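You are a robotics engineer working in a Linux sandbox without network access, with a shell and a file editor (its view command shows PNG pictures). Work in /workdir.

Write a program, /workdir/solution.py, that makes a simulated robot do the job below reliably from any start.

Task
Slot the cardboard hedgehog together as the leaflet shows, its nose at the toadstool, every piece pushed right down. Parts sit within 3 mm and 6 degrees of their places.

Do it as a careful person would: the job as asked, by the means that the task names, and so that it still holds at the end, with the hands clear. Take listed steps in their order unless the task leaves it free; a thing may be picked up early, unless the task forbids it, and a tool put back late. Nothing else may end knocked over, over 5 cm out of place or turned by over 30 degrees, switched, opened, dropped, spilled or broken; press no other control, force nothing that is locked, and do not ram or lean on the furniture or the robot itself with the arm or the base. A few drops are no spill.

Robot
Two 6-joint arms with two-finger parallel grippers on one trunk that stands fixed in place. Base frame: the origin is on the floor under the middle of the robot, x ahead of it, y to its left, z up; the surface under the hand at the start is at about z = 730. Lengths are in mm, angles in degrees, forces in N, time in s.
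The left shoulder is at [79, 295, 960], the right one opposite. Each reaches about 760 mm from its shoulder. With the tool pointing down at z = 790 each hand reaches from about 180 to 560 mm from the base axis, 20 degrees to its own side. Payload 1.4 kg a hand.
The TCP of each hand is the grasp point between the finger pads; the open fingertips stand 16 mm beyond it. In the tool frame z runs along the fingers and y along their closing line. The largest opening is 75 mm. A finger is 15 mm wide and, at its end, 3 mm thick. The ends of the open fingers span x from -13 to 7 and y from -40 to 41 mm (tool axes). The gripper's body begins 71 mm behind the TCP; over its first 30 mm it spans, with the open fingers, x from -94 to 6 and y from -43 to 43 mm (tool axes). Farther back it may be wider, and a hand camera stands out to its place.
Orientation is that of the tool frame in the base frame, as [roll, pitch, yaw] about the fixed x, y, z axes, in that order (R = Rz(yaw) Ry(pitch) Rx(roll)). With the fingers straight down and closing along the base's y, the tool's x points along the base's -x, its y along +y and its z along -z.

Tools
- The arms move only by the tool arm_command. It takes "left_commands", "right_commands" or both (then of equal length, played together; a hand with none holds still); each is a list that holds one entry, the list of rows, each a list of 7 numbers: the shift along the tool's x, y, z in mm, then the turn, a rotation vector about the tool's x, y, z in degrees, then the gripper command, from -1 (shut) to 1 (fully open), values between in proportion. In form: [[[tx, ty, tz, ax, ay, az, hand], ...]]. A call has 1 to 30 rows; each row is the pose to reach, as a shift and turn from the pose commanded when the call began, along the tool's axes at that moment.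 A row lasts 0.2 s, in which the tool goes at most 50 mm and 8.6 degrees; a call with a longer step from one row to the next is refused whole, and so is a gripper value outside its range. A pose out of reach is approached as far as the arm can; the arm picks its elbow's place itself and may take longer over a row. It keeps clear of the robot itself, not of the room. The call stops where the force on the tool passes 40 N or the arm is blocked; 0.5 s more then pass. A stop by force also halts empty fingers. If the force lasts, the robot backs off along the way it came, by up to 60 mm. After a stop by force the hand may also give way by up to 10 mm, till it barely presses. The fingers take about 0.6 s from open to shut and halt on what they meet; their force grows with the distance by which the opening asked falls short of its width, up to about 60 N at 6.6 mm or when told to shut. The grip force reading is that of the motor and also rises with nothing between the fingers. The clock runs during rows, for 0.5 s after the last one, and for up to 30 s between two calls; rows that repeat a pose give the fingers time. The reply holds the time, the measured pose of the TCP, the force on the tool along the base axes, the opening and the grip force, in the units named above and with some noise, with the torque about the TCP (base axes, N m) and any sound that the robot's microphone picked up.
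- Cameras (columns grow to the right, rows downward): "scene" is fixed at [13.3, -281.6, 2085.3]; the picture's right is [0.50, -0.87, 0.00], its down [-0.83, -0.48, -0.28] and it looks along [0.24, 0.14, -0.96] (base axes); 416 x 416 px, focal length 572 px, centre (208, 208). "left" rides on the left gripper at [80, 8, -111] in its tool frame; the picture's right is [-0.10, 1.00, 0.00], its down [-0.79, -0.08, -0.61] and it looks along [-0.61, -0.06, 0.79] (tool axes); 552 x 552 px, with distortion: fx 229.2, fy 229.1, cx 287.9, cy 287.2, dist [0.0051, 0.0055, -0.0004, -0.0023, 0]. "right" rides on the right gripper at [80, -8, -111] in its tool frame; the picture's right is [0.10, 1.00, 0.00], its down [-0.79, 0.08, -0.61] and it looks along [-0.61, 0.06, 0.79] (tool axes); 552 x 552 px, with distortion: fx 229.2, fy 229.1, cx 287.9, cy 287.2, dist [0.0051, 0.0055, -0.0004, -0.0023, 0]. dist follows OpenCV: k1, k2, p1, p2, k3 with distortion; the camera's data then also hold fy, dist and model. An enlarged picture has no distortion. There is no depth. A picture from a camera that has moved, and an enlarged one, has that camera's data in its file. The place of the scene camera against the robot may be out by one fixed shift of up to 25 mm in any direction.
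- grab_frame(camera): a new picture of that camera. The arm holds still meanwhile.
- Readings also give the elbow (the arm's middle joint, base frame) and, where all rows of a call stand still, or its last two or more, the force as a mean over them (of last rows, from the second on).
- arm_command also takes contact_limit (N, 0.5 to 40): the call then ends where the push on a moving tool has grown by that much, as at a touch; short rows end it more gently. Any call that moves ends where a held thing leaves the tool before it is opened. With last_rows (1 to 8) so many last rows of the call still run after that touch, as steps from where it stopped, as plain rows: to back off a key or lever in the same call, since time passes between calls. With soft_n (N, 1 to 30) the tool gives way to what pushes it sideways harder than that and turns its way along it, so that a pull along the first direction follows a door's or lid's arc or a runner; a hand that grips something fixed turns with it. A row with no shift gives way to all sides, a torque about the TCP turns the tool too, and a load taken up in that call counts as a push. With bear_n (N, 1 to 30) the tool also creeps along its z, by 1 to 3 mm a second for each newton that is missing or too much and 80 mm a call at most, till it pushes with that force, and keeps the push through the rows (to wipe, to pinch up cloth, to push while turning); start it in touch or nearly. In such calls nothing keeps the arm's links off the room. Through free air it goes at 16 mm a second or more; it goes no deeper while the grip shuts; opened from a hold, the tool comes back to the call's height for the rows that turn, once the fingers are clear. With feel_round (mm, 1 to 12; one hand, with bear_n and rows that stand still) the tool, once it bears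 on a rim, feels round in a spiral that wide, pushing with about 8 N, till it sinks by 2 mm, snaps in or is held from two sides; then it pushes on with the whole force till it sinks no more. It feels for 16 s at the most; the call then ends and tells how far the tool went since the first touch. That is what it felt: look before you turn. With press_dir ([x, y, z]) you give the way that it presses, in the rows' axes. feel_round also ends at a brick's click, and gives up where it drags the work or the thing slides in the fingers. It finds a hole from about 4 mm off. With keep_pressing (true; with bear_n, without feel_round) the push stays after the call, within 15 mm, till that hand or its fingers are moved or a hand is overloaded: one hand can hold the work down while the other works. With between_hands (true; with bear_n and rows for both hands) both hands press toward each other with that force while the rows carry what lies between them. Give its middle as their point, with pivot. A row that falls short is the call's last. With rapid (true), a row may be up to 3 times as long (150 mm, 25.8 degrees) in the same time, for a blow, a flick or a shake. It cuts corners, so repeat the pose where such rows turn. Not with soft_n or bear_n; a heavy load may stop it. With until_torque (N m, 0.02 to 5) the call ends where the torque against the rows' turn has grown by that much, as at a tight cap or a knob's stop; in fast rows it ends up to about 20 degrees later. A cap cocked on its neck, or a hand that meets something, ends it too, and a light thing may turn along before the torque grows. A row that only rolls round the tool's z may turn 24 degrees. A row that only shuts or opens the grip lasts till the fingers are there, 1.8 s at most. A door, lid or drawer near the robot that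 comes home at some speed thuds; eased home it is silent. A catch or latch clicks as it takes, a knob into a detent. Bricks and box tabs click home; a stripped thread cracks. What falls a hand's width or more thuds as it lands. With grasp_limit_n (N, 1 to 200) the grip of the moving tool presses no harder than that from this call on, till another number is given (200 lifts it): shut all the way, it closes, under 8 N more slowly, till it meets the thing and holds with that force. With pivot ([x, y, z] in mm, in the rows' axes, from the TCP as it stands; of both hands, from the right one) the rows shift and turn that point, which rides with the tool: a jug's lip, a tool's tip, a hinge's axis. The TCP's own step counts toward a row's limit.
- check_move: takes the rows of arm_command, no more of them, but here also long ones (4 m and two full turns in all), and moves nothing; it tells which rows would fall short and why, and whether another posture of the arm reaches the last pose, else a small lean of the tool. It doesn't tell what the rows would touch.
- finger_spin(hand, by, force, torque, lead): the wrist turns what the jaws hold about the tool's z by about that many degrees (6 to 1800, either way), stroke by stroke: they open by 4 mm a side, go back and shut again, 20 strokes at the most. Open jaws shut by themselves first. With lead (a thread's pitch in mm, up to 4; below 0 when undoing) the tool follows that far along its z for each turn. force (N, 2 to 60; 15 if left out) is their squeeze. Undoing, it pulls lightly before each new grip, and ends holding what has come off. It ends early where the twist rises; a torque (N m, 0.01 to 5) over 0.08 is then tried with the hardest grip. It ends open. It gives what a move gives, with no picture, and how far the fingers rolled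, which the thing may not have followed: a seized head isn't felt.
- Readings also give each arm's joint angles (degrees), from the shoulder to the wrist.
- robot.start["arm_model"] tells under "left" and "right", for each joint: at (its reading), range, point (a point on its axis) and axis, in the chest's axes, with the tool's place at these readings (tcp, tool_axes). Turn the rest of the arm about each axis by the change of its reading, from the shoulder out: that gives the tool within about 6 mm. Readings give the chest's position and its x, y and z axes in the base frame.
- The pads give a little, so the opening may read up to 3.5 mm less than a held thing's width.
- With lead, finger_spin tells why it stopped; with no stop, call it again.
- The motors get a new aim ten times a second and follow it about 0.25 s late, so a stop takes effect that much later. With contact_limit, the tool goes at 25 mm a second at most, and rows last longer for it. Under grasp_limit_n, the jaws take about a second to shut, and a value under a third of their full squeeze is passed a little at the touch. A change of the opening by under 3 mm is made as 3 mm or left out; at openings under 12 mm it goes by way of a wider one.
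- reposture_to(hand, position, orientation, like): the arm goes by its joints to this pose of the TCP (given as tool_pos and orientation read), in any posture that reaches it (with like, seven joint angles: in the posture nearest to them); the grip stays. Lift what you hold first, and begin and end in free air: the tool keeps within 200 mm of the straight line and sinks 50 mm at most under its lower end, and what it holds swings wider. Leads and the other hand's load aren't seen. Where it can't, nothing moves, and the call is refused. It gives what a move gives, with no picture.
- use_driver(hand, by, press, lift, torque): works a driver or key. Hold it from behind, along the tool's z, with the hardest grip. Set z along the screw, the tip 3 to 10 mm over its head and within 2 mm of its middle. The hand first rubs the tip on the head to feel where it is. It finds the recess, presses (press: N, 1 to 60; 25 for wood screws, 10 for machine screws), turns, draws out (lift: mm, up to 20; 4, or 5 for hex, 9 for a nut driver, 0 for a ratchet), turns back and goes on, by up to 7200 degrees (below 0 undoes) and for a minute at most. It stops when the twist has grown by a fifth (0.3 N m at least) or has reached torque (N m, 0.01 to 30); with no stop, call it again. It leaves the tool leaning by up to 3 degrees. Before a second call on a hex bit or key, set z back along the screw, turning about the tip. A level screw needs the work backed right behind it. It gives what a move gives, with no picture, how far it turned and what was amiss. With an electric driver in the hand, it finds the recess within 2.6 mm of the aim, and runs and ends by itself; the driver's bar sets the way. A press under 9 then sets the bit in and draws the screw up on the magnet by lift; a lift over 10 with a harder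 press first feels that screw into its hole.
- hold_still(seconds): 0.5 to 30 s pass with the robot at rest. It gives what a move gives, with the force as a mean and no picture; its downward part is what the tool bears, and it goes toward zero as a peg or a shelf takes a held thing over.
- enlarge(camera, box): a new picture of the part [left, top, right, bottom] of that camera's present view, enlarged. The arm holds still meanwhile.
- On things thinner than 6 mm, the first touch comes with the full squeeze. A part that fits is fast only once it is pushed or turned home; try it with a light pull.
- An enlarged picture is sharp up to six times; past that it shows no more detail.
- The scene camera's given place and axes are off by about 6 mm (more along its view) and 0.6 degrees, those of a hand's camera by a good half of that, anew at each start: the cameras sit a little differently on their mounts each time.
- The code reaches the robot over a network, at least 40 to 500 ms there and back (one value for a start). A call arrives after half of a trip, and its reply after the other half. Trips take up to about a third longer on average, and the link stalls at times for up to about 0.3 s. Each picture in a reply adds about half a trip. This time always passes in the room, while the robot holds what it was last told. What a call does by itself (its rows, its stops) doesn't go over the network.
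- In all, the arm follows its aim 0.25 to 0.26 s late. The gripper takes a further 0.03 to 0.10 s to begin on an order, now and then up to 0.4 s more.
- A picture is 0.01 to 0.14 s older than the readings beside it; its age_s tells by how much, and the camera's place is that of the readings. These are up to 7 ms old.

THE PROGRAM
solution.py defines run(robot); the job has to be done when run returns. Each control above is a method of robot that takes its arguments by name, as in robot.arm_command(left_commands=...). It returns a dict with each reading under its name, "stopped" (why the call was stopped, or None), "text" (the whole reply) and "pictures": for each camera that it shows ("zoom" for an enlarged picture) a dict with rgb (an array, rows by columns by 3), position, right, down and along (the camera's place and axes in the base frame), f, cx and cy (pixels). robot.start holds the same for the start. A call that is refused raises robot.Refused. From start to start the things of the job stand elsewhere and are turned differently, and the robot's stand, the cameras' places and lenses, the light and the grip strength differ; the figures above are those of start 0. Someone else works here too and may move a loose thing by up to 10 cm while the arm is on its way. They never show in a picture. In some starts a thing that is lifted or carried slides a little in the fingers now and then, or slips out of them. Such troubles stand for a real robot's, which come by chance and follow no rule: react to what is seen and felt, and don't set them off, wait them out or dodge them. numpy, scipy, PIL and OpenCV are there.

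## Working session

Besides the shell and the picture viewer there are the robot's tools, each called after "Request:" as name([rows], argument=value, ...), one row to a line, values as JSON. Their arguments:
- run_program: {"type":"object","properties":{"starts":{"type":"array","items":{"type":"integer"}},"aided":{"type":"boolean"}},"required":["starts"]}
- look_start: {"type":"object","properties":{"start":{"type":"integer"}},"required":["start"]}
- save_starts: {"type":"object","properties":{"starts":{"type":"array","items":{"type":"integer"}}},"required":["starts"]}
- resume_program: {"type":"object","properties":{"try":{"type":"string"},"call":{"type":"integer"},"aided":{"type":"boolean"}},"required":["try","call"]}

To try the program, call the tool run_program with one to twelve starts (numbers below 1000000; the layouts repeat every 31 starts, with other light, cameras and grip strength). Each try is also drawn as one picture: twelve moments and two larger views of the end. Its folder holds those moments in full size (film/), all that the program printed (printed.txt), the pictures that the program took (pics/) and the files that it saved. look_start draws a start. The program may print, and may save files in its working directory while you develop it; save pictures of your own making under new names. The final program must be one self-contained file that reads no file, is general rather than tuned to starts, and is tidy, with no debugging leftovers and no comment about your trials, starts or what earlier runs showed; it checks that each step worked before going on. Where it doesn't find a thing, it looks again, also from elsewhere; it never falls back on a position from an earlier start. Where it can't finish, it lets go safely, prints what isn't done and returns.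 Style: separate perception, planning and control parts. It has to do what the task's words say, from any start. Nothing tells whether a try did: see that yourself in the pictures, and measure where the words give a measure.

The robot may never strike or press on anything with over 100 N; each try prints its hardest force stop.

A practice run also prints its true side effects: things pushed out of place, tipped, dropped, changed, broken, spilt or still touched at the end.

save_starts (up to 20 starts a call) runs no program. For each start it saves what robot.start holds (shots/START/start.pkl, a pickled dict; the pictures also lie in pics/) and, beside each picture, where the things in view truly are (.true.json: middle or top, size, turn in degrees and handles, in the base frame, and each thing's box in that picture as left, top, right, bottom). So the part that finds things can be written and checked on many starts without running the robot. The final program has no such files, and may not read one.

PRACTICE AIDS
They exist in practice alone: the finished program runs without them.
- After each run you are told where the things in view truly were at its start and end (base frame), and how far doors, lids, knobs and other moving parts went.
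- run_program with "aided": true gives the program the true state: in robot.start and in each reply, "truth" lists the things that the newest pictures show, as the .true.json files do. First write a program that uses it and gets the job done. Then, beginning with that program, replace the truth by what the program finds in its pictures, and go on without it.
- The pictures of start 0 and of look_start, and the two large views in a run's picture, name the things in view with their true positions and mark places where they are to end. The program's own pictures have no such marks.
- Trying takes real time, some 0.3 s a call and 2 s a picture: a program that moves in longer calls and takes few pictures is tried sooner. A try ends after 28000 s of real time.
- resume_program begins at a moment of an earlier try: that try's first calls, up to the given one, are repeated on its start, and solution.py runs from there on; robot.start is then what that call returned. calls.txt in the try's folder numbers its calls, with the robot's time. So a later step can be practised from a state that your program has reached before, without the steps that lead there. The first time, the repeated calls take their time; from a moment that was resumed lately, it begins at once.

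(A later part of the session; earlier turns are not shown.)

View /workdir/pics/leaf.png

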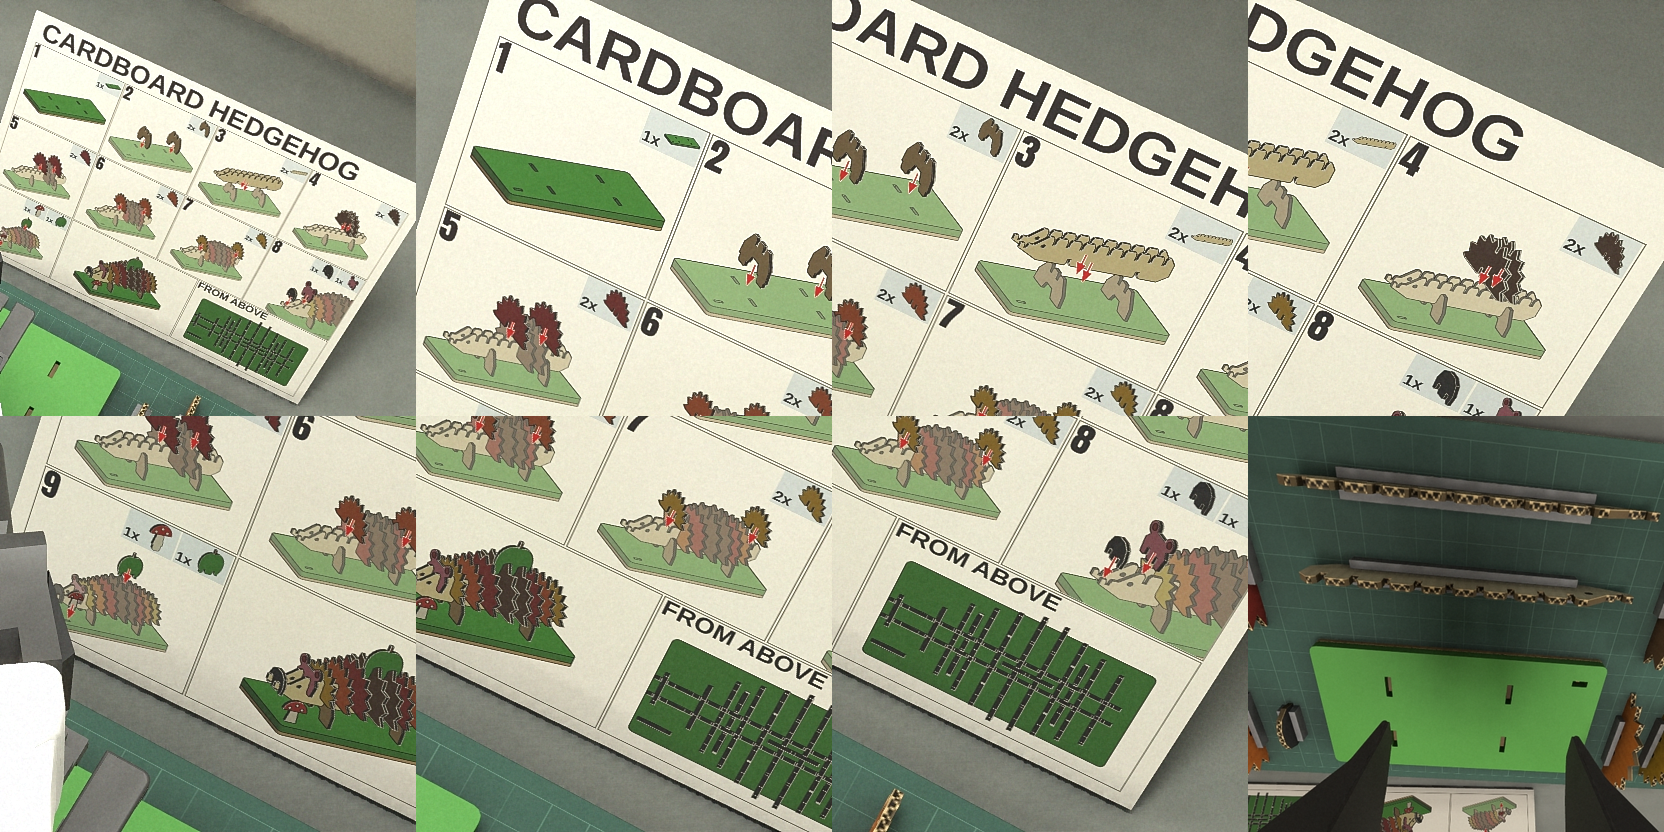

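```bash
cd /workdir; cat > solution.py <<'E'
import numpy as np, time, json
def run(robot):
    print(json.dumps(robot.start['truth'])[:1500])
    r=robot.grab_frame(camera='scene')
    print(r['text'][:300]); print(r.keys())
    for box in ([75,20,155,100],[140,25,220,105],[205,25,285,105],[195,0,285,60]):
        r=robot.enlarge(camera='scene',box=box)
    r=robot.arm_command(right_commands=[[[0,0,-10,0,0,0,1],[0,0,-20,0,0,0,1]]])
    print(r['text'][:1500]); print(r.keys(), r['pictures'].keys())
    r=robot.hold_still(seconds=0.5)
    print(r['text'][:1500]); print(r.keys(), r['pictures'].keys())
    r=robot.check_move(right_commands=[[[0,0,-10,0,0,0,1],[-400,0,-20,0,0,0,1]]])
    print(r['text'][:1500]); print(r.keys(), r['pictures'].keys())
E
```

```text
(no output)
```

Request:
run_program(starts=[5], aided=true)

```text
start 5: the program ran to its end; ended at 5 s after 8 calls; force stops 0; side effects: none; picture: runs/004_start5/film.png
truly, at the start (base frame, mm): leg arch middle [500.0, 260.0, 778.0], turned -90.0 degrees; leg arch middle [500.0, -360.0, 778.0], turned -90.0 degrees; hedgehog flank middle [350.0, -43.0, 773.0], turned -90.0 degrees; hedgehog flank middle [295.0, -43.0, 773.0], turned -90.0 degrees; yellow spiny rib middle [500.0, 170.0, 777.0], turned -90.0 degrees; orange spiny rib middle [500.0, 125.0, 781.0], turned -90.0 degrees; red spiny rib middle [335.0, 215.0, 785.0], turned -90.0 degrees; brown spiny rib middle [335.0, 125.0, 788.0], turned -90.0 degrees; brown spiny rib middle [335.0, -315.0, 788.0], turned -90.0 degrees; red spiny rib middle [335.0, -225.0, 785.0], turned -90.0 degrees; orange spiny rib middle [500.0, -270.0, 781.0], turned -90.0 degrees; yellow spiny rib middle [335.0, -270.0, 777.0], turned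 -90.0 degrees; ear piece middle [500.0, 215.0, 775.0], turned -90.0 degrees; nose piece middle [500.0, -225.0, 767.0], turned -90.0 degrees; card apple middle [335.0, -360.0, 783.0], turned 0.0 degrees; card toadstool middle [335.0, 260.0, 776.0], turned 0.0 degrees
truly, at the end (base frame, mm): leg arch middle [500.0, 260.0, 778.0], turned -90.0 degrees; leg arch middle [500.0, -360.0, 778.0], turned -90.0 degrees; hedgehog flank middle [350.0, -43.0, 773.0], turned -90.0 degrees; hedgehog flank middle [295.0, -43.0, 773.0], turned -90.0 degrees; yellow spiny rib middle [500.0, 170.0, 777.0], turned -90.0 degrees; orange spiny rib middle [500.0, 125.0, 781.0], turned -90.0 degrees; red spiny rib middle [335.0, 215.0, 785.0], turned -90.0 degrees; brown spiny rib middle [335.0, 125.0, 788.0], turned -90.0 degrees; brown spiny rib middle [335.0, -315.0, 788.0], turned -90.0 degrees; red spiny rib middle [335.0, -225.0, 785.0], turned -90.0 degrees; orange spiny rib middle [500.0, -270.0, 781.0], turned -90.0 degrees; yellow spiny rib middle [335.0, -270.0, 777.0], turned -90.0 degrees; ear piece middle [500.0, 215.0, 775.0], turned -90.0 degrees; nose piece middle [500.0, -225.0, 767.0], turned -90.0 degrees; card apple middle [335.0, -360.0, 783.0], turned 0.0 degrees; card toadstool middle [335.0, 260.0, 776.0], turned 0.0 degrees
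0.03]
left_opening: 75.0
left_grasp_force: 0.1
left_joint angles: [0.5, 12.6, 0.0, 92.8, 74.5, 89.8, 0.6]
left_elbow: [138.0, 298.9, 1218.0]
right_tool_pos: [267.0, -55.8, 988.3]
right_orientation: [-179.9, 0.1, -179.9]
right_wrist_force: [-1.1, -1.2, -0.2]
right_moment: [0.02, -0.01, 0.0]
right_opening: 75.0
right_grasp_force: 0.0
right_joint angles: [44.3, 17.3, 0.0, 82.6, 80.1, 90.1, 44.2]
right_elbow: [131.1, -230.9, 1211.9]
right joints allow a turn about the tool's z of: [70.0, -170.0]
chest position: [0.1, -0.0, 960.0]
chest axes: [[1.0, 0.0, 0.0], [0.0, 1.0, 0.0], [0.0, 0.0, 1.0]]
dict_keys(['stopped', 'text', 't', 'left_tool_pos', 'left_orientation', 'left_wrist_force', 'left_moment', 'left_opening', 'left_grasp_force', 'left_joint angles', 'left_elbow', 'right_tool_pos', 'right_orientation', 'right_wrist_force', 'right_moment', 'right_opening', 'right_grasp_force', 'right_joint angles', 'right_elbow', "right joints allow a turn about the tool's z of", 'chest position', 'chest axes', 'truth', 'pictures']) dict_keys([])
t: 4.3
left_tool_pos: [346.3, 296.5, 969.9]
left_orientation: [-179.8, 0.1, -179.9]
left_wrist_force: [-0.2, 0.1, -0.3]
left_mean force: [0.03, -0.03, -0.04]
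left_moment: [0.0, 0.0, 0.01]
left_opening: 75.0
left_grasp_force: 0.2
left_joint angles: [0.5, 12.6, 0.0, 92.8, 74.5, 89.8, 0.6]
left_elbow: [138.0, 298.9, 1218.0]
right_tool_pos: [267.1, -55.8, 988.4]
right_orientation: [-179.9, 0.1, -179.9]
right_wrist_force: [0.3, 0.6, -0.3]
right_mean force: [-0.33, -0.45, -0.45]
right_moment: [0.03, -0.01, 0.0]
right_opening: 75.0
right_grasp_force: 0.1
right_joint angles: [44.3, 17.3, 0.0, 82.6, 80.1, 90.1, 44.2]
right_elbow: [131.1, -230.9, 1211.9]
chest position: [0.1, -0.0, 960.0]
chest axes: [[1.0, 0.0, 0.0], [0.0, 1.0, 0.0], [0.0, 0.0, 1.0]]
dict_keys(['stopped', 'text', 't', 'left_tool_pos', 'left_orientation', 'left_wrist_force', 'left_mean force', 'left_moment', 'left_opening', 'left_grasp_force', 'left_joint angles', 'left_elbow', 'right_tool_pos', 'right_orientation', 'right_wrist_force', 'right_mean force', 'right_moment', 'right_opening', 'right_grasp_force', 'right_joint angles', 'right_elbow', 'chest position', 'chest axes', 'truth', 'pictures']) dict_keys([])
right hand would fall short: row 2 (row 2: joint 4 at its end (1 is at the shoulder); short by 334.0 mm and 0.0 degrees; no clear posture reaches the last pose from here)
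dict_keys(['stopped', 'text', 'right hand would fall short', 'truth', 'pictures']) dict_keys([])
```

View /workdir/runs/004_start5/film.png

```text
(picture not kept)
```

```bash
cd /workdir; cat runs/004_start5/calls.txt | cut -c1-200; ls runs/004_start5/pics; head -c 1800 runs/004_start5/printed.txt; python3 -c "
from PIL import Image
print(Image.open('runs/004_start5/film.png').size, Image.open('runs/004_start5/film/00_0s.png').size)"
```

```text
1 0.1 s grab_frame
2 0.6 s enlarge
3 0.9 s enlarge
4 1.3 s enlarge
5 1.7 s enlarge
6 3.0 s arm_command
7 4.3 s hold_still
8 4.5 s check_move
000_left.json
000_left.png
000_right.json
000_right.png
000_scene.json
000_scene.png
001_scene.json
001_scene.png
002_zoom.json
002_zoom.png
003_zoom.json
003_zoom.png
004_zoom.json
004_zoom.png
005_zoom.json
005_zoom.png
[{"name": "leg arch", "centre": [500.0, 260.0, 778.0], "size": [5.0, 88.0, 57.0], "yaw": -90.0, "tilt": 0, "foot_top_z": [750.0, 807.0]}, {"name": "leg arch", "centre": [500.0, -360.0, 778.0], "size": [5.0, 88.0, 57.0], "yaw": -90.0, "tilt": 0, "foot_top_z": [750.0, 807.0]}, {"name": "hedgehog flank", "centre": [350.0, -43.0, 773.0], "size": [254.0, 5.0, 46.0], "yaw": -90.0, "tilt": 0, "foot_top_z": [750.0, 796.0]}, {"name": "hedgehog flank", "centre": [295.0, -43.0, 773.0], "size": [254.0, 5.0, 46.0], "yaw": -90.0, "tilt": 0, "foot_top_z": [750.0, 796.0]}, {"name": "yellow spiny rib", "centre": [500.0, 170.0, 777.0], "size": [5.0, 100.0, 53.0], "yaw": -90.0, "tilt": 0, "foot_top_z": [750.0, 803.0]}, {"name": "orange spiny rib", "centre": [500.0, 125.0, 781.0], "size": [5.0, 116.0, 61.0], "yaw": -90.0, "tilt": 0, "foot_top_z": [750.0, 811.0]}, {"name": "red spiny rib", "centre": [335.0, 215.0, 785.0], "size": [5.0, 132.0, 69.0], "yaw": -90.0, "tilt": 0, "foot_top_z":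 [750.0, 819.0]}, {"name": "brown spiny rib", "centre": [335.0, 125.0, 788.0], "size": [5.0, 148.0, 77.0], "yaw": -90.0, "tilt": 0, "foot_top_z": [750.0, 827.0]}, {"name": "brown spiny rib", "centre": [335.0, -315.0, 788.0], "size": [5.0, 148.0, 77.0], "yaw": -90.0, "tilt": 0, "foot_top_z": [750.0, 827.0]}, {"name": "red spiny rib", "centre": [335.0, -225.0, 785.0], "size": [5.0, 132.0, 69.0], "yaw": -90.0, "tilt": 0, "foot_top_z": [750.0, 819.0]}, {"name": "orange spiny rib", "centre": [500.0, -270.0, 781.0], "si
taken
dict_keys(['stopped', 'text', 'taken', 'truth', 'pictures'])
t: 3.0
left_tool_pos: [346.3, 296.5, 969.9]
left_orientation: [-179.8, 0.1, -179.9]
left_wrist_force: [0.1, -0.1, -0.1]
left_moment: [-0.05, -0.01, -0.03]
left_opening: 75.0
left_grasp_force: 0.1
left_joint angles: [0.5, 12.6, 0.0, (1280, 1000) (640, 400)
```

```bash
mkdir -p /workdir/dev; cd /workdir; cat > dev/base0.py <<'E'
import numpy as np, time, json, os, pickle
from scipy.spatial.transform import Rotation as Rot
def rpy(o): return Rot.from_euler('xyz',o,degrees=True).as_matrix()
def RZ(a): return Rot.from_euler('z',a,degrees=True).as_matrix()
def RY(a): return Rot.from_euler('y',a,degrees=True).as_matrix()
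def RX(a): return Rot.from_euler('x',a,degrees=True).as_matrix()
DOWN=np.diag([-1.,1,-1])
def ori(yaw=0,tilt=0): return RZ(yaw)@RY(-tilt)@DOWN
class Arm:
    def __init__(s,robot,side):
        s.robot=robot;s.side=side;s.r=robot.start
        s.p=np.array(s.r[side+'_tool_pos']);s.R=rpy(s.r[side+'_orientation']);s.g=1
    def meas(s): return np.array(s.r[s.side+'_tool_pos']),rpy(s.r[s.side+'_orientation'])
    def go(s,p,R=None,g=None,step=30,ang=7,hold=0,**kw):
        p=np.array(p,float);R=s.R if R is None else R; g=s.g if g is None else g
        d=s.R.T@(p-s.p); w=Rot.from_matrix(s.R.T@R).as_rotvec(degrees=True)
        n=max(1,int(np.ceil(max(np.linalg.norm(d)/step,np.linalg.norm(w)/ang))))
        n=min(n,30-hold)
        rows=[list(map(float,[*(d*k/n),*(w*k/n),g])) for k in range(1,n+1)]
        rows+=[rows[-1]]*hold
        s.r=s.robot.arm_command(**{s.side+'_commands':[rows]},**kw)
        s.p,s.R,s.g=p,R,g
        pm,Rm=s.meas()
        print(s.side,'t',s.r['t'],'cmd',p.round(1),'err',(pm-p).round(1),Rot.from_matrix(Rm@R.T).as_rotvec(degrees=True).round(1),'F',s.r[s.side+'_wrist_force'],'q',s.r[s.side+'_joint angles'],s.r['stopped'])
        return s.r
E
cat dev/base0.py > solution.py; cat >> solution.py <<'E'
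def run(robot):
    print(os.getcwd(), os.listdir('.'), os.path.exists('/workdir/dev'))
    L=Arm(robot,'left');R=Arm(robot,'right')
    log=[]
    def shot(a,boxes=()):
        r=robot.grab_frame(camera=a.side); log.append((a.side,a.r,r['pictures'][a.side]))
        for b in boxes:
            r=robot.enlarge(camera=a.side,box=b); log.append((a.side,a.r,r['pictures']['zoom']))
    Q=[[150,60,426,336]]
    L.go([330,330,960])
    R.go([420,-50,930],ori(0,0));shot(R,Q)
    R.go([480,-50,880],ori(0,0));shot(R,Q+[[50,60,326,336],[250,60,526,336]])
    R.go([330,-50,880],ori(0,0));shot(R,Q)
    R.go([330,-50,870],ori(0,35));shot(R,Q+[[50,60,326,336],[250,60,526,336]])
    R.go([400,-50,870],ori(0,35));shot(R,Q+[[50,60,326,336],[250,60,526,336]])
    R.go([400,-250,900],ori(0,0));shot(R,Q)
    R.go([340,-300,890],ori(90,35));shot(R,Q)
    R.go([340,-220,890],ori(90,35));shot(R,Q)
    R.go([480,-300,890],ori(90,35));shot(R,Q)
    R.go([480,-220,890],ori(90,35));shot(R,Q)
    R.go([480,-140,890],ori(90,35));shot(R,Q)
    R.go([330,-380,960],ori(0,0))
    L.go([400,200,900],ori(0,0));shot(L,Q)
    L.go([340,230,890],ori(-90,35));shot(L,Q)
    L.go([340,140,890],ori(-90,35));shot(L,Q)
    L.go([480,230,890],ori(-90,35));shot(L,Q)
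    L.go([480,160,890],ori(-90,35));shot(L,Q)
    L.go([480,80,890],ori(-90,35));shot(L,Q)
    pickle.dump(log,open('log.pkl','wb'))
E
```

```text
(no output)
```

Request:
run_program(starts=[5])

```text
start 5: the program ran to its end; ended at 52 s after 59 calls; force stops 0; side effects: none; picture: runs/005_start5/film.png
truly, at the start (base frame, mm): leg arch middle [500.0, 260.0, 778.0], turned -90.0 degrees; leg arch middle [500.0, -360.0, 778.0], turned -90.0 degrees; hedgehog flank middle [350.0, -43.0, 773.0], turned -90.0 degrees; hedgehog flank middle [295.0, -43.0, 773.0], turned -90.0 degrees; yellow spiny rib middle [500.0, 170.0, 777.0], turned -90.0 degrees; orange spiny rib middle [500.0, 125.0, 781.0], turned -90.0 degrees; red spiny rib middle [335.0, 215.0, 785.0], turned -90.0 degrees; brown spiny rib middle [335.0, 125.0, 788.0], turned -90.0 degrees; brown spiny rib middle [335.0, -315.0, 788.0], turned -90.0 degrees; red spiny rib middle [335.0, -225.0, 785.0], turned -90.0 degrees; orange spiny rib middle [500.0, -270.0, 781.0], turned -90.0 degrees; yellow spiny rib middle [335.0, -270.0, 777.0], turned -90.0 degrees; ear piece middle [500.0, 215.0, 775.0], turned -90.0 degrees; nose piece middle [500.0, -225.0, 767.0], turned -90.0 degrees; card apple middle [335.0, -360.0, 783.0], turned 0.0 degrees; card toadstool middle [335.0, 260.0, 776.0], turned 0.0 degrees
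truly, at the end (base frame, mm): leg arch middle [500.0, 260.0, 778.0], turned -90.0 degrees; leg arch middle [500.0, -360.0, 778.0], turned -90.0 degrees; hedgehog flank middle [350.0, -43.0, 773.0], turned -90.0 degrees; hedgehog flank middle [295.0, -43.0, 773.0], turned -90.0 degrees; yellow spiny rib middle [500.0, 170.0, 777.0], turned -90.0 degrees; orange spiny rib middle [500.0, 125.0, 781.0], turned -90.0 degrees; red spiny rib middle [335.0, 215.0, 785.0], turned -90.0 degrees; brown spiny rib middle [335.0, 125.0, 788.0], turned -90.0 degrees; brown spiny rib middle [335.0, -315.0, 788.0], turned -90.0 degrees; red spiny rib middle [335.0, -225.0, 785.0], turned -90.0 degrees; orange spiny rib middle [500.0, -270.0, 781.0], turned -90.0 degrees; yellow spiny rib middle [335.0, -270.0, 777.0], turned -90.0 degrees; ear piece middle [500.0, 215.0, 775.0], turned -90.0 degrees; nose piece middle [500.0, -225.0, 767.0], turned -90.0 degrees; card apple middle [335.0, -360.0, 783.0], turned 0.0 degrees; card toadstool middle [335.0, 260.0, 776.0], turned 0.0 degrees
] q [31.8, 51.2, 0.0, 42.0, 86.5, 90.2, 31.8] None
right t 5.0 cmd [480. -50. 880.] err [-34.9  -0.9  25.5] [ 0.3 -0.4  0. ] F [5.8, 4.2, 1.1] q [30.1, 59.4, 0.0, 32.5, 87.6, 89.9, 30.1] None
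right t 8.3 cmd [330. -50. 880.] err [-35.1  -1.9  24.3] [ 0.2 -0.1  0.1] F [4.1, 2.2, -0.2] q [41.6, 23.9, 0.0, 92.9, 63.0, 89.9, 41.5] None
right t 10.8 cmd [330. -50. 870.] err [-35.2  -0.9  25.2] [ 0.1 -0.2 -0. ] F [3.7, 4.0, 0.6] q [54.9, 5.2, 0.0, 121.5, 31.2, 118.1, 49.4] None
right t 13.8 cmd [400. -50. 870.] err [-36.2  -2.2  25.9] [ 0.2 -0.5 -0.1] F [-3.1, -2.9, -0.1] q [45.5, 13.1, 0.0, 112.6, 27.7, 114.5, 39.8] None
right t 17.5 cmd [ 400. -250.  900.] err [-36.1  -1.7  25.4] [-0.  -0.7 -0.2] F [-2.3, 0.1, -0.1] q [7.9, 17.7, 0.0, 96.4, 65.2, 90.1, 8.1] None
right t 21.9 cmd [ 340. -300.  890.] err [-35.6  -0.9  25. ] [-0.1 -0.5  0.2] F [0.2, 0.9, -0.3] q [-13.8, 0.3, 0.0, 120.6, 68.2, 56.2, -106.9] None
right t 24.0 cmd [ 340. -220.  890.] err [-36.1  -0.8  23.6] [ 0.1 -0.4  0. ] F [3.8, -1.0, 0.4] q [4.6, -4.8, 0.0, 125.7, 55.6, 55.0, -84.4] None
right t 26.8 cmd [ 480. -300.  890.] err [-37.2   1.7  26.1] [ 0.3 -0.7  0. ] F [-3.5, 1.9, -0.7] q [-8.7, 28.0, 0.0, 85.4, 72.2, 55.1, -100.7] None
right t 28.9 cmd [ 480. -220.  890.] err [-35.3  -0.9  23.9] [ 0.1 -0.2  0.1] F [4.2, -0.4, -0.1] q [2.9, 25.6, 0.0, 89.3, 62.9, 55.0, -86.6] None
right t 31.1 cmd [ 480. -140.  890.] err [-36.4  -1.4  26.7] [ 0.3 -0.5  0.1] F [-2.0, -1.4, 1.1] q [14.4, 25.5, 0.0, 89.2, 54.9, 56.1, -72.6] None
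right t 35.4 cmd [ 330. -380.  960.] err [-36.2  -0.4  23. ] [ 0.4 -0.3  0.2] F [2.8, -0.1, 1.1] q [-16.3, 3.5, 0.0, 100.2, 76.1, 89.6, -16.5] None
left t 37.4 cmd [400. 200. 900.] err [-1.2  0.8  0.5] [-0.4 -0.1  0.1] F [-2.7, 1.5, -0.8] q [14.4, 28.9, 0.0, 86.4, 64.5, 89.6, 14.4] None
left t 41.8 cmd [340. 230. 890.] err [-0.6 -0.2  0.4] [-0.   0.1 -0.1] F [-2.8, -0.3, 0.5] q [2.2, 5.6, 0.0, 120.8, 52.3, 55.0, -87.5] None
left t 44.1 cmd [340. 140. 890.] err [-0.5  0.6  0.2] [-0.3  0.3 -0. ] F [-1.8, 1.8, -0.5] q [19.5, 6.2, 0.0, 120.7, 40.1, 56.9, -66.6] None
left t 46.8 cmd [480. 230. 890.] err [-1.6 -0.2  0.4] [ 0.2 -0.2 -0.1] F [-6.4, -1.5, -1.3] q [1.5, 34.6, 0.0, 80.9, 63.4, 55.2, -88.3] None
left t 48.9 cmd [480. 160. 890.] err [-1.7  0.7 -0.5] [-0.2  0.  -0.1] F [1.8, -0.6, 0.9] q [10.8, 34.6, 0.0, 81.3, 56.7, 55.5, -77.1] None
left t 51.1 cmd [480.  80. 890.] err [-1.6 -0.1  1.1] [-0.2 -0.1 -0.2] F [-5.5, 2.2, -1.5] q [20.9, 37.8, 0.0, 76.1, 52.0, 57.4, -65.2] None
```

```bash
cd /workdir; ls runs; d=$(ls -d runs/*/ | tail -1); ls $d $d/pics | head -100 | tr '\n' ' '; cat $d/printed.txt
```

```text
002_start0
004_start5
005_start5
runs/005_start5/: calls.txt film film.png log.pkl pics printed.txt solution.py  runs/005_start5//pics: 000_left.json 000_left.png 000_right.json 000_right.png 000_scene.json 000_scene.png 003_right.json 003_right.png 004_zoom.json 004_zoom.png 006_right.json 006_right.png 008_zoom.json 008_zoom.png 009_zoom.json 009_zoom.png 010_zoom.json 010_zoom.png 012_right.json 012_right.png 013_zoom.json 013_zoom.png 016_right.json 016_right.png 017_zoom.json 017_zoom.png 018_zoom.json 018_zoom.png 019_zoom.json 019_zoom.png 021_right.json 021_right.png 022_zoom.json 022_zoom.png 023_zoom.json 023_zoom.png 024_zoom.json 024_zoom.png 027_right.json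 027_right.png 028_zoom.json 028_zoom.png 030_right.json 030_right.png 031_zoom.json 031_zoom.png 034_right.json 034_right.png 035_zoom.json 035_zoom.png 037_right.json 037_right.png 038_zoom.json 038_zoom.png 040_right.json 040_right.png 042_zoom.json 042_zoom.png 044_right.json 044_right.png 045_zoom.json 045_zoom.png 049_left.json 049_left.png 050_zoom.json 050_zoom.png 053_left.json 053_left.png 054_zoom.json 054_zoom.png 056_left.json 056_left.png 057_zoom.json 057_zoom.png 060_left.json 060_left.png 061_zoom.json 061_zoom.png 063_left.json 063_left.png 064_zoom.json 064_zoom.png 066_left.json 066_left.png 067_zoom.json 067_zoom.png /workdir/runs/005_start5 ['.link', 'solution.py', 'printed.txt', 'pics'] True
left t 1.1 cmd [330. 330. 960.] err [-0.5 -0.3 -0.4] [0.1 0.2 0. ] F [2.9, -0.3, 1.0] q [-5.5, 9.6, 0.0, 98.8, 71.7, 89.9, -5.4] None
right t 3.0 cmd [420. -50. 930.] err [ 0.  -0.2  0.7] [-0.1 -0.4 -0. ] F [-6.0, -3.4, -1.9] q [31.8, 51.2, 0.0, 42.0, 86.5, 90.2, 31.8] None
right t 5.0 cmd [480. -50. 880.] err [-34.9  -0.9  25.5] [ 0.3 -0.4  0. ] F [5.8, 4.2, 1.1] q [30.1, 59.4, 0.0, 32.5, 87.6, 89.9, 30.1] None
right t 8.3 cmd [330. -50. 880.] err [-35.1  -1.9  24.3] [ 0.2 -0.1  0.1] F [4.1, 2.2, -0.2] q [41.6, 23.9, 0.0, 92.9, 63.0, 89.9, 41.5] None
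right t 10.8 cmd [330. -50. 870.] err [-35.2  -0.9  25.2] [ 0.1 -0.2 -0. ] F [3.7, 4.0, 0.6] q [54.9, 5.2, 0.0, 121.5, 31.2, 118.1, 49.4] None
right t 13.8 cmd [400. -50. 870.] err [-36.2  -2.2  25.9] [ 0.2 -0.5 -0.1] F [-3.1, -2.9, -0.1] q [45.5, 13.1, 0.0, 112.6, 27.7, 114.5, 39.8] None
right t 17.5 cmd [ 400. -250.  900.] err [-36.1  -1.7  25.4] [-0.  -0.7 -0.2] F [-2.3, 0.1, -0.1] q [7.9, 17.7, 0.0, 96.4, 65.2, 90.1, 8.1] None
right t 21.9 cmd [ 340. -300.  890.] err [-35.6  -0.9  25. ] [-0.1 -0.5  0.2] F [0.2, 0.9, -0.3] q [-13.8, 0.3, 0.0, 120.6, 68.2, 56.2, -106.9] None
right t 24.0 cmd [ 340. -220.  890.] err [-36.1  -0.8  23.6] [ 0.1 -0.4  0. ] F [3.8, -1.0, 0.4] q [4.6, -4.8, 0.0, 125.7, 55.6, 55.0, -84.4] None
right t 26.8 cmd [ 480. -300.  890.] err [-37.2   1.7  26.1] [ 0.3 -0.7  0. ] F [-3.5, 1.9, -0.7] q [-8.7, 28.0, 0.0, 85.4, 72.2, 55.1, -100.7] None
right t 28.9 cmd [ 480. -220.  890.] err [-35.3  -0.9  23.9] [ 0.1 -0.2  0.1] F [4.2, -0.4, -0.1] q [2.9, 25.6, 0.0, 89.3, 62.9, 55.0, -86.6] None
right t 31.1 cmd [ 480. -140.  890.] err [-36.4  -1.4  26.7] [ 0.3 -0.5  0.1] F [-2.0, -1.4, 1.1] q [14.4, 25.5, 0.0, 89.2, 54.9, 56.1, -72.6] None
right t 35.4 cmd [ 330. -380.  960.] err [-36.2  -0.4  23. ] [ 0.4 -0.3  0.2] F [2.8, -0.1, 1.1] q [-16.3, 3.5, 0.0, 100.2, 76.1, 89.6, -16.5] None
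left t 37.4 cmd [400. 200. 900.] err [-1.2  0.8  0.5] [-0.4 -0.1  0.1] F [-2.7, 1.5, -0.8] q [14.4, 28.9, 0.0, 86.4, 64.5, 89.6, 14.4] None
left t 41.8 cmd [340. 230. 890.] err [-0.6 -0.2  0.4] [-0.   0.1 -0.1] F [-2.8, -0.3, 0.5] q [2.2, 5.6, 0.0, 120.8, 52.3, 55.0, -87.5] None
left t 44.1 cmd [340. 140. 890.] err [-0.5  0.6  0.2] [-0.3  0.3 -0. ] F [-1.8, 1.8, -0.5] q [19.5, 6.2, 0.0, 120.7, 40.1, 56.9, -66.6] None
left t 46.8 cmd [480. 230. 890.] err [-1.6 -0.2  0.4] [ 0.2 -0.2 -0.1] F [-6.4, -1.5, -1.3] q [1.5, 34.6, 0.0, 80.9, 63.4, 55.2, -88.3] None
left t 48.9 cmd [480. 160. 890.] err [-1.7  0.7 -0.5] [-0.2  0.  -0.1] F [1.8, -0.6, 0.9] q [10.8, 34.6, 0.0, 81.3, 56.7, 55.5, -77.1] None
left t 51.1 cmd [480.  80. 890.] err [-1.6 -0.1  1.1] [-0.2 -0.1 -0.2] F [-5.5, 2.2, -1.5] q [20.9, 37.8, 0.0, 76.1, 52.0, 57.4, -65.2] None
```

```bash
cd /workdir; cat > dev/mont.py <<'E'
import sys
from PIL import Image, ImageDraw
def mont(files,out,cols=3,size=None):
    ims=[Image.open(f).convert('RGB') for f in files]
    if size: ims=[i.resize((size,size*i.size[1]//i.size[0]),Image.LANCZOS) for i in ims]
    w=max(i.size[0] for i in ims);h=max(i.size[1] for i in ims)
    W=Image.new('RGB',(w*cols,h*((len(ims)+cols-1)//cols)))
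    for k,(i,f) in enumerate(zip(ims,files)):
        ImageDraw.Draw(i).text((3,3),f.split('/')[-1],fill=(255,255,0))
        W.paste(i,((k%cols)*w,(k//cols)*h))
    W.save(out)
if __name__=='__main__':
    mont(sys.argv[4:],sys.argv[1],int(sys.argv[2]),int(sys.argv[3]))
E
cd runs/005_start5/pics; python3 /workdir/dev/mont.py /workdir/pics/m.png 3 0 004_zoom.png 017_zoom.png 022_zoom.png 035_zoom.png 042_zoom.png 045_zoom.png 057_zoom.png 061_zoom.png 064_zoom.png
```

```text
(no output)
```

View /workdir/pics/m.png

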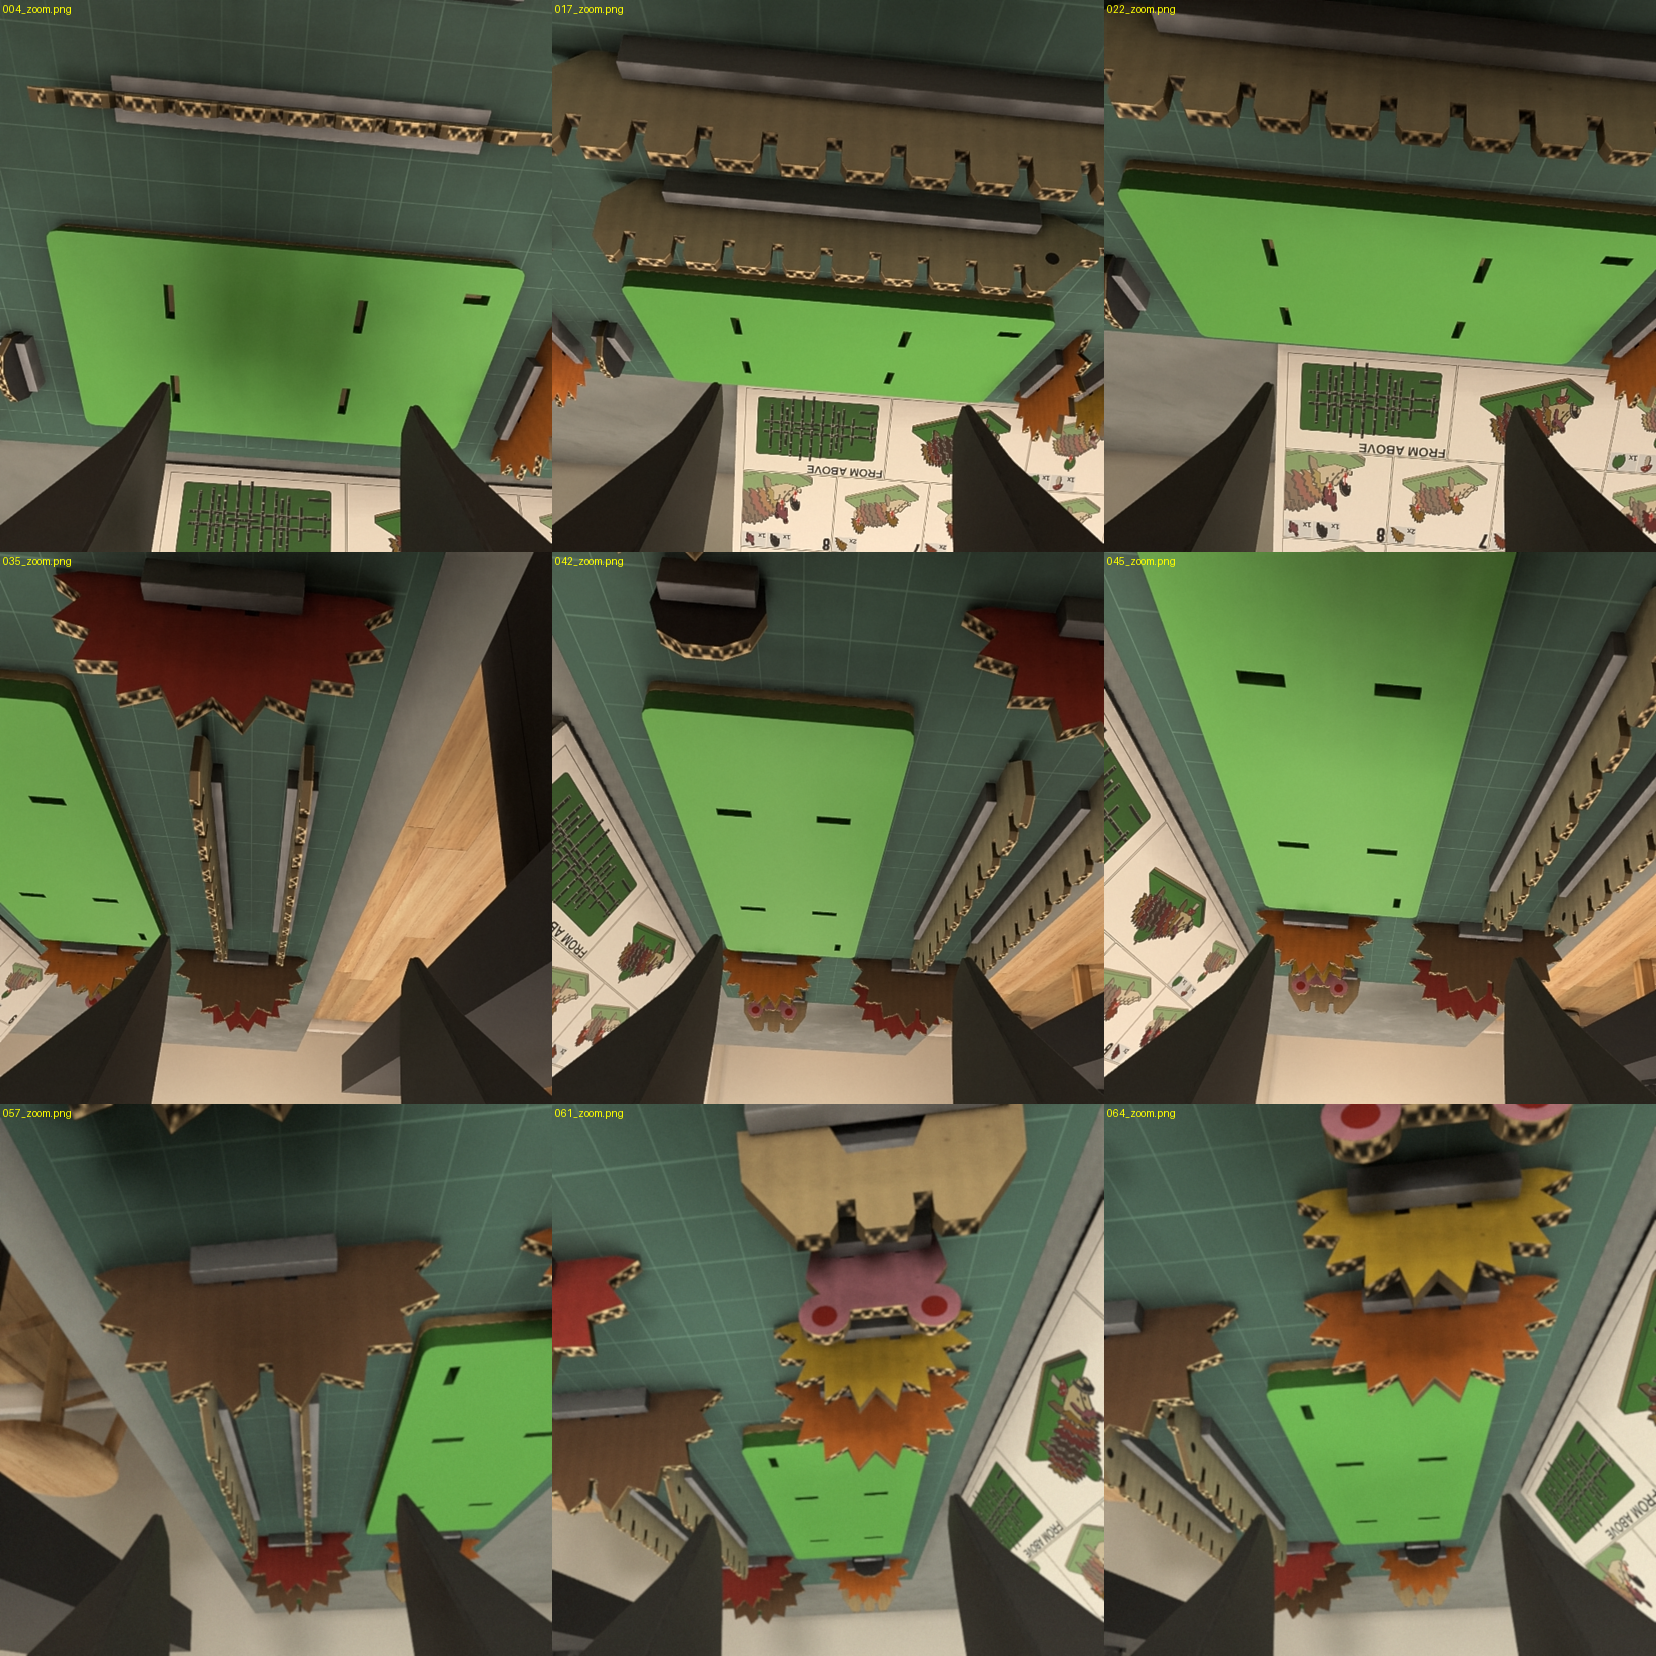

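```bash
cd /workdir; cat > dev/camlib.py <<'E'
import numpy as np, cv2, json, pickle
from scipy.spatial.transform import Rotation as Rot
class Cam:
    def __init__(s,d):
        s.rgb=d['rgb']; s.p=np.array(d['position'],float)
        R=np.array([d['right'],d['down'],d['along']],float).T
        u,_,v=np.linalg.svd(R); s.R=u@v
        s.f=d['f']; s.fy=d.get('fy',d['f']); s.cx=d['cx']; s.cy=d['cy']; s.dist=np.array(d.get('dist',np.zeros(5)),float)
    def proj(s,X,off=-0.5):
        c=(np.asarray(X,float)-s.p)@s.R
        x=c[...,0]/c[...,2]; y=c[...,1]/c[...,2]
        k1,k2,p1,p2,k3=s.dist
        r2=x*x+y*y; k=1+r2*(k1+r2*(k2+r2*k3))
        xd=x*k+2*p1*x*y+p2*(r2+2*x*x); yd=y*k+p1*(r2+2*y*y)+2*p2*x*y
        return np.stack([s.f*xd+s.cx+off,s.fy*yd+s.cy+off],-1),c[...,2]
    def rect(s,o,u,v,w,h,res):
        a,b=np.meshgrid((np.arange(w)+.5)*res,(np.arange(h)+.5)*res)
        X=np.array(o,float)+a[...,None]*np.array(u,float)+b[...,None]*np.array(v,float)
        px,z=s.proj(X); px[z<1]=-10
        return cv2.remap(s.rgb,px[...,0].astype(np.float32),px[...,1].astype(np.float32),cv2.INTER_CUBIC)
def load(path):
    from PIL import Image
    d=json.load(open(path+'.json')); d['rgb']=np.array(Image.open(path+'.png').convert('RGB')); return Cam(d)
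def save(path,im): cv2.imwrite(path,np.ascontiguousarray(im[...,::-1]))
E
python3 - <<'E'
import sys; sys.path.insert(0,'dev')
from camlib import *
out=[]
for n in ['runs/005_start5/pics/003_right','runs/005_start5/pics/049_left']:
    c=load(n)
    im=c.rect([650,380,750],[0,-1,0],[-1,0,0],1640,860,0.5)
    im=np.clip(im.astype(float)*1.6,0,255).astype(np.uint8)
    for y in range(-400,400,50):
        cv2.putText(im,str(y),(int((380-y)*2),12),0,0.4,(255,255,0)); cv2.line(im,(int((380-y)*2),0),(int((380-y)*2),20),(255,255,0))
    for x in range(250,650,50):
        cv2.putText(im,str(x),(0,int((650-x)*2)),0,0.4,(255,255,0)); cv2.line(im,(0,int((650-x)*2)),(30,int((650-x)*2)),(255,255,0))
    out.append(im)
save('pics/m.png',np.vstack(out))
E
```

```text
(no output)
```

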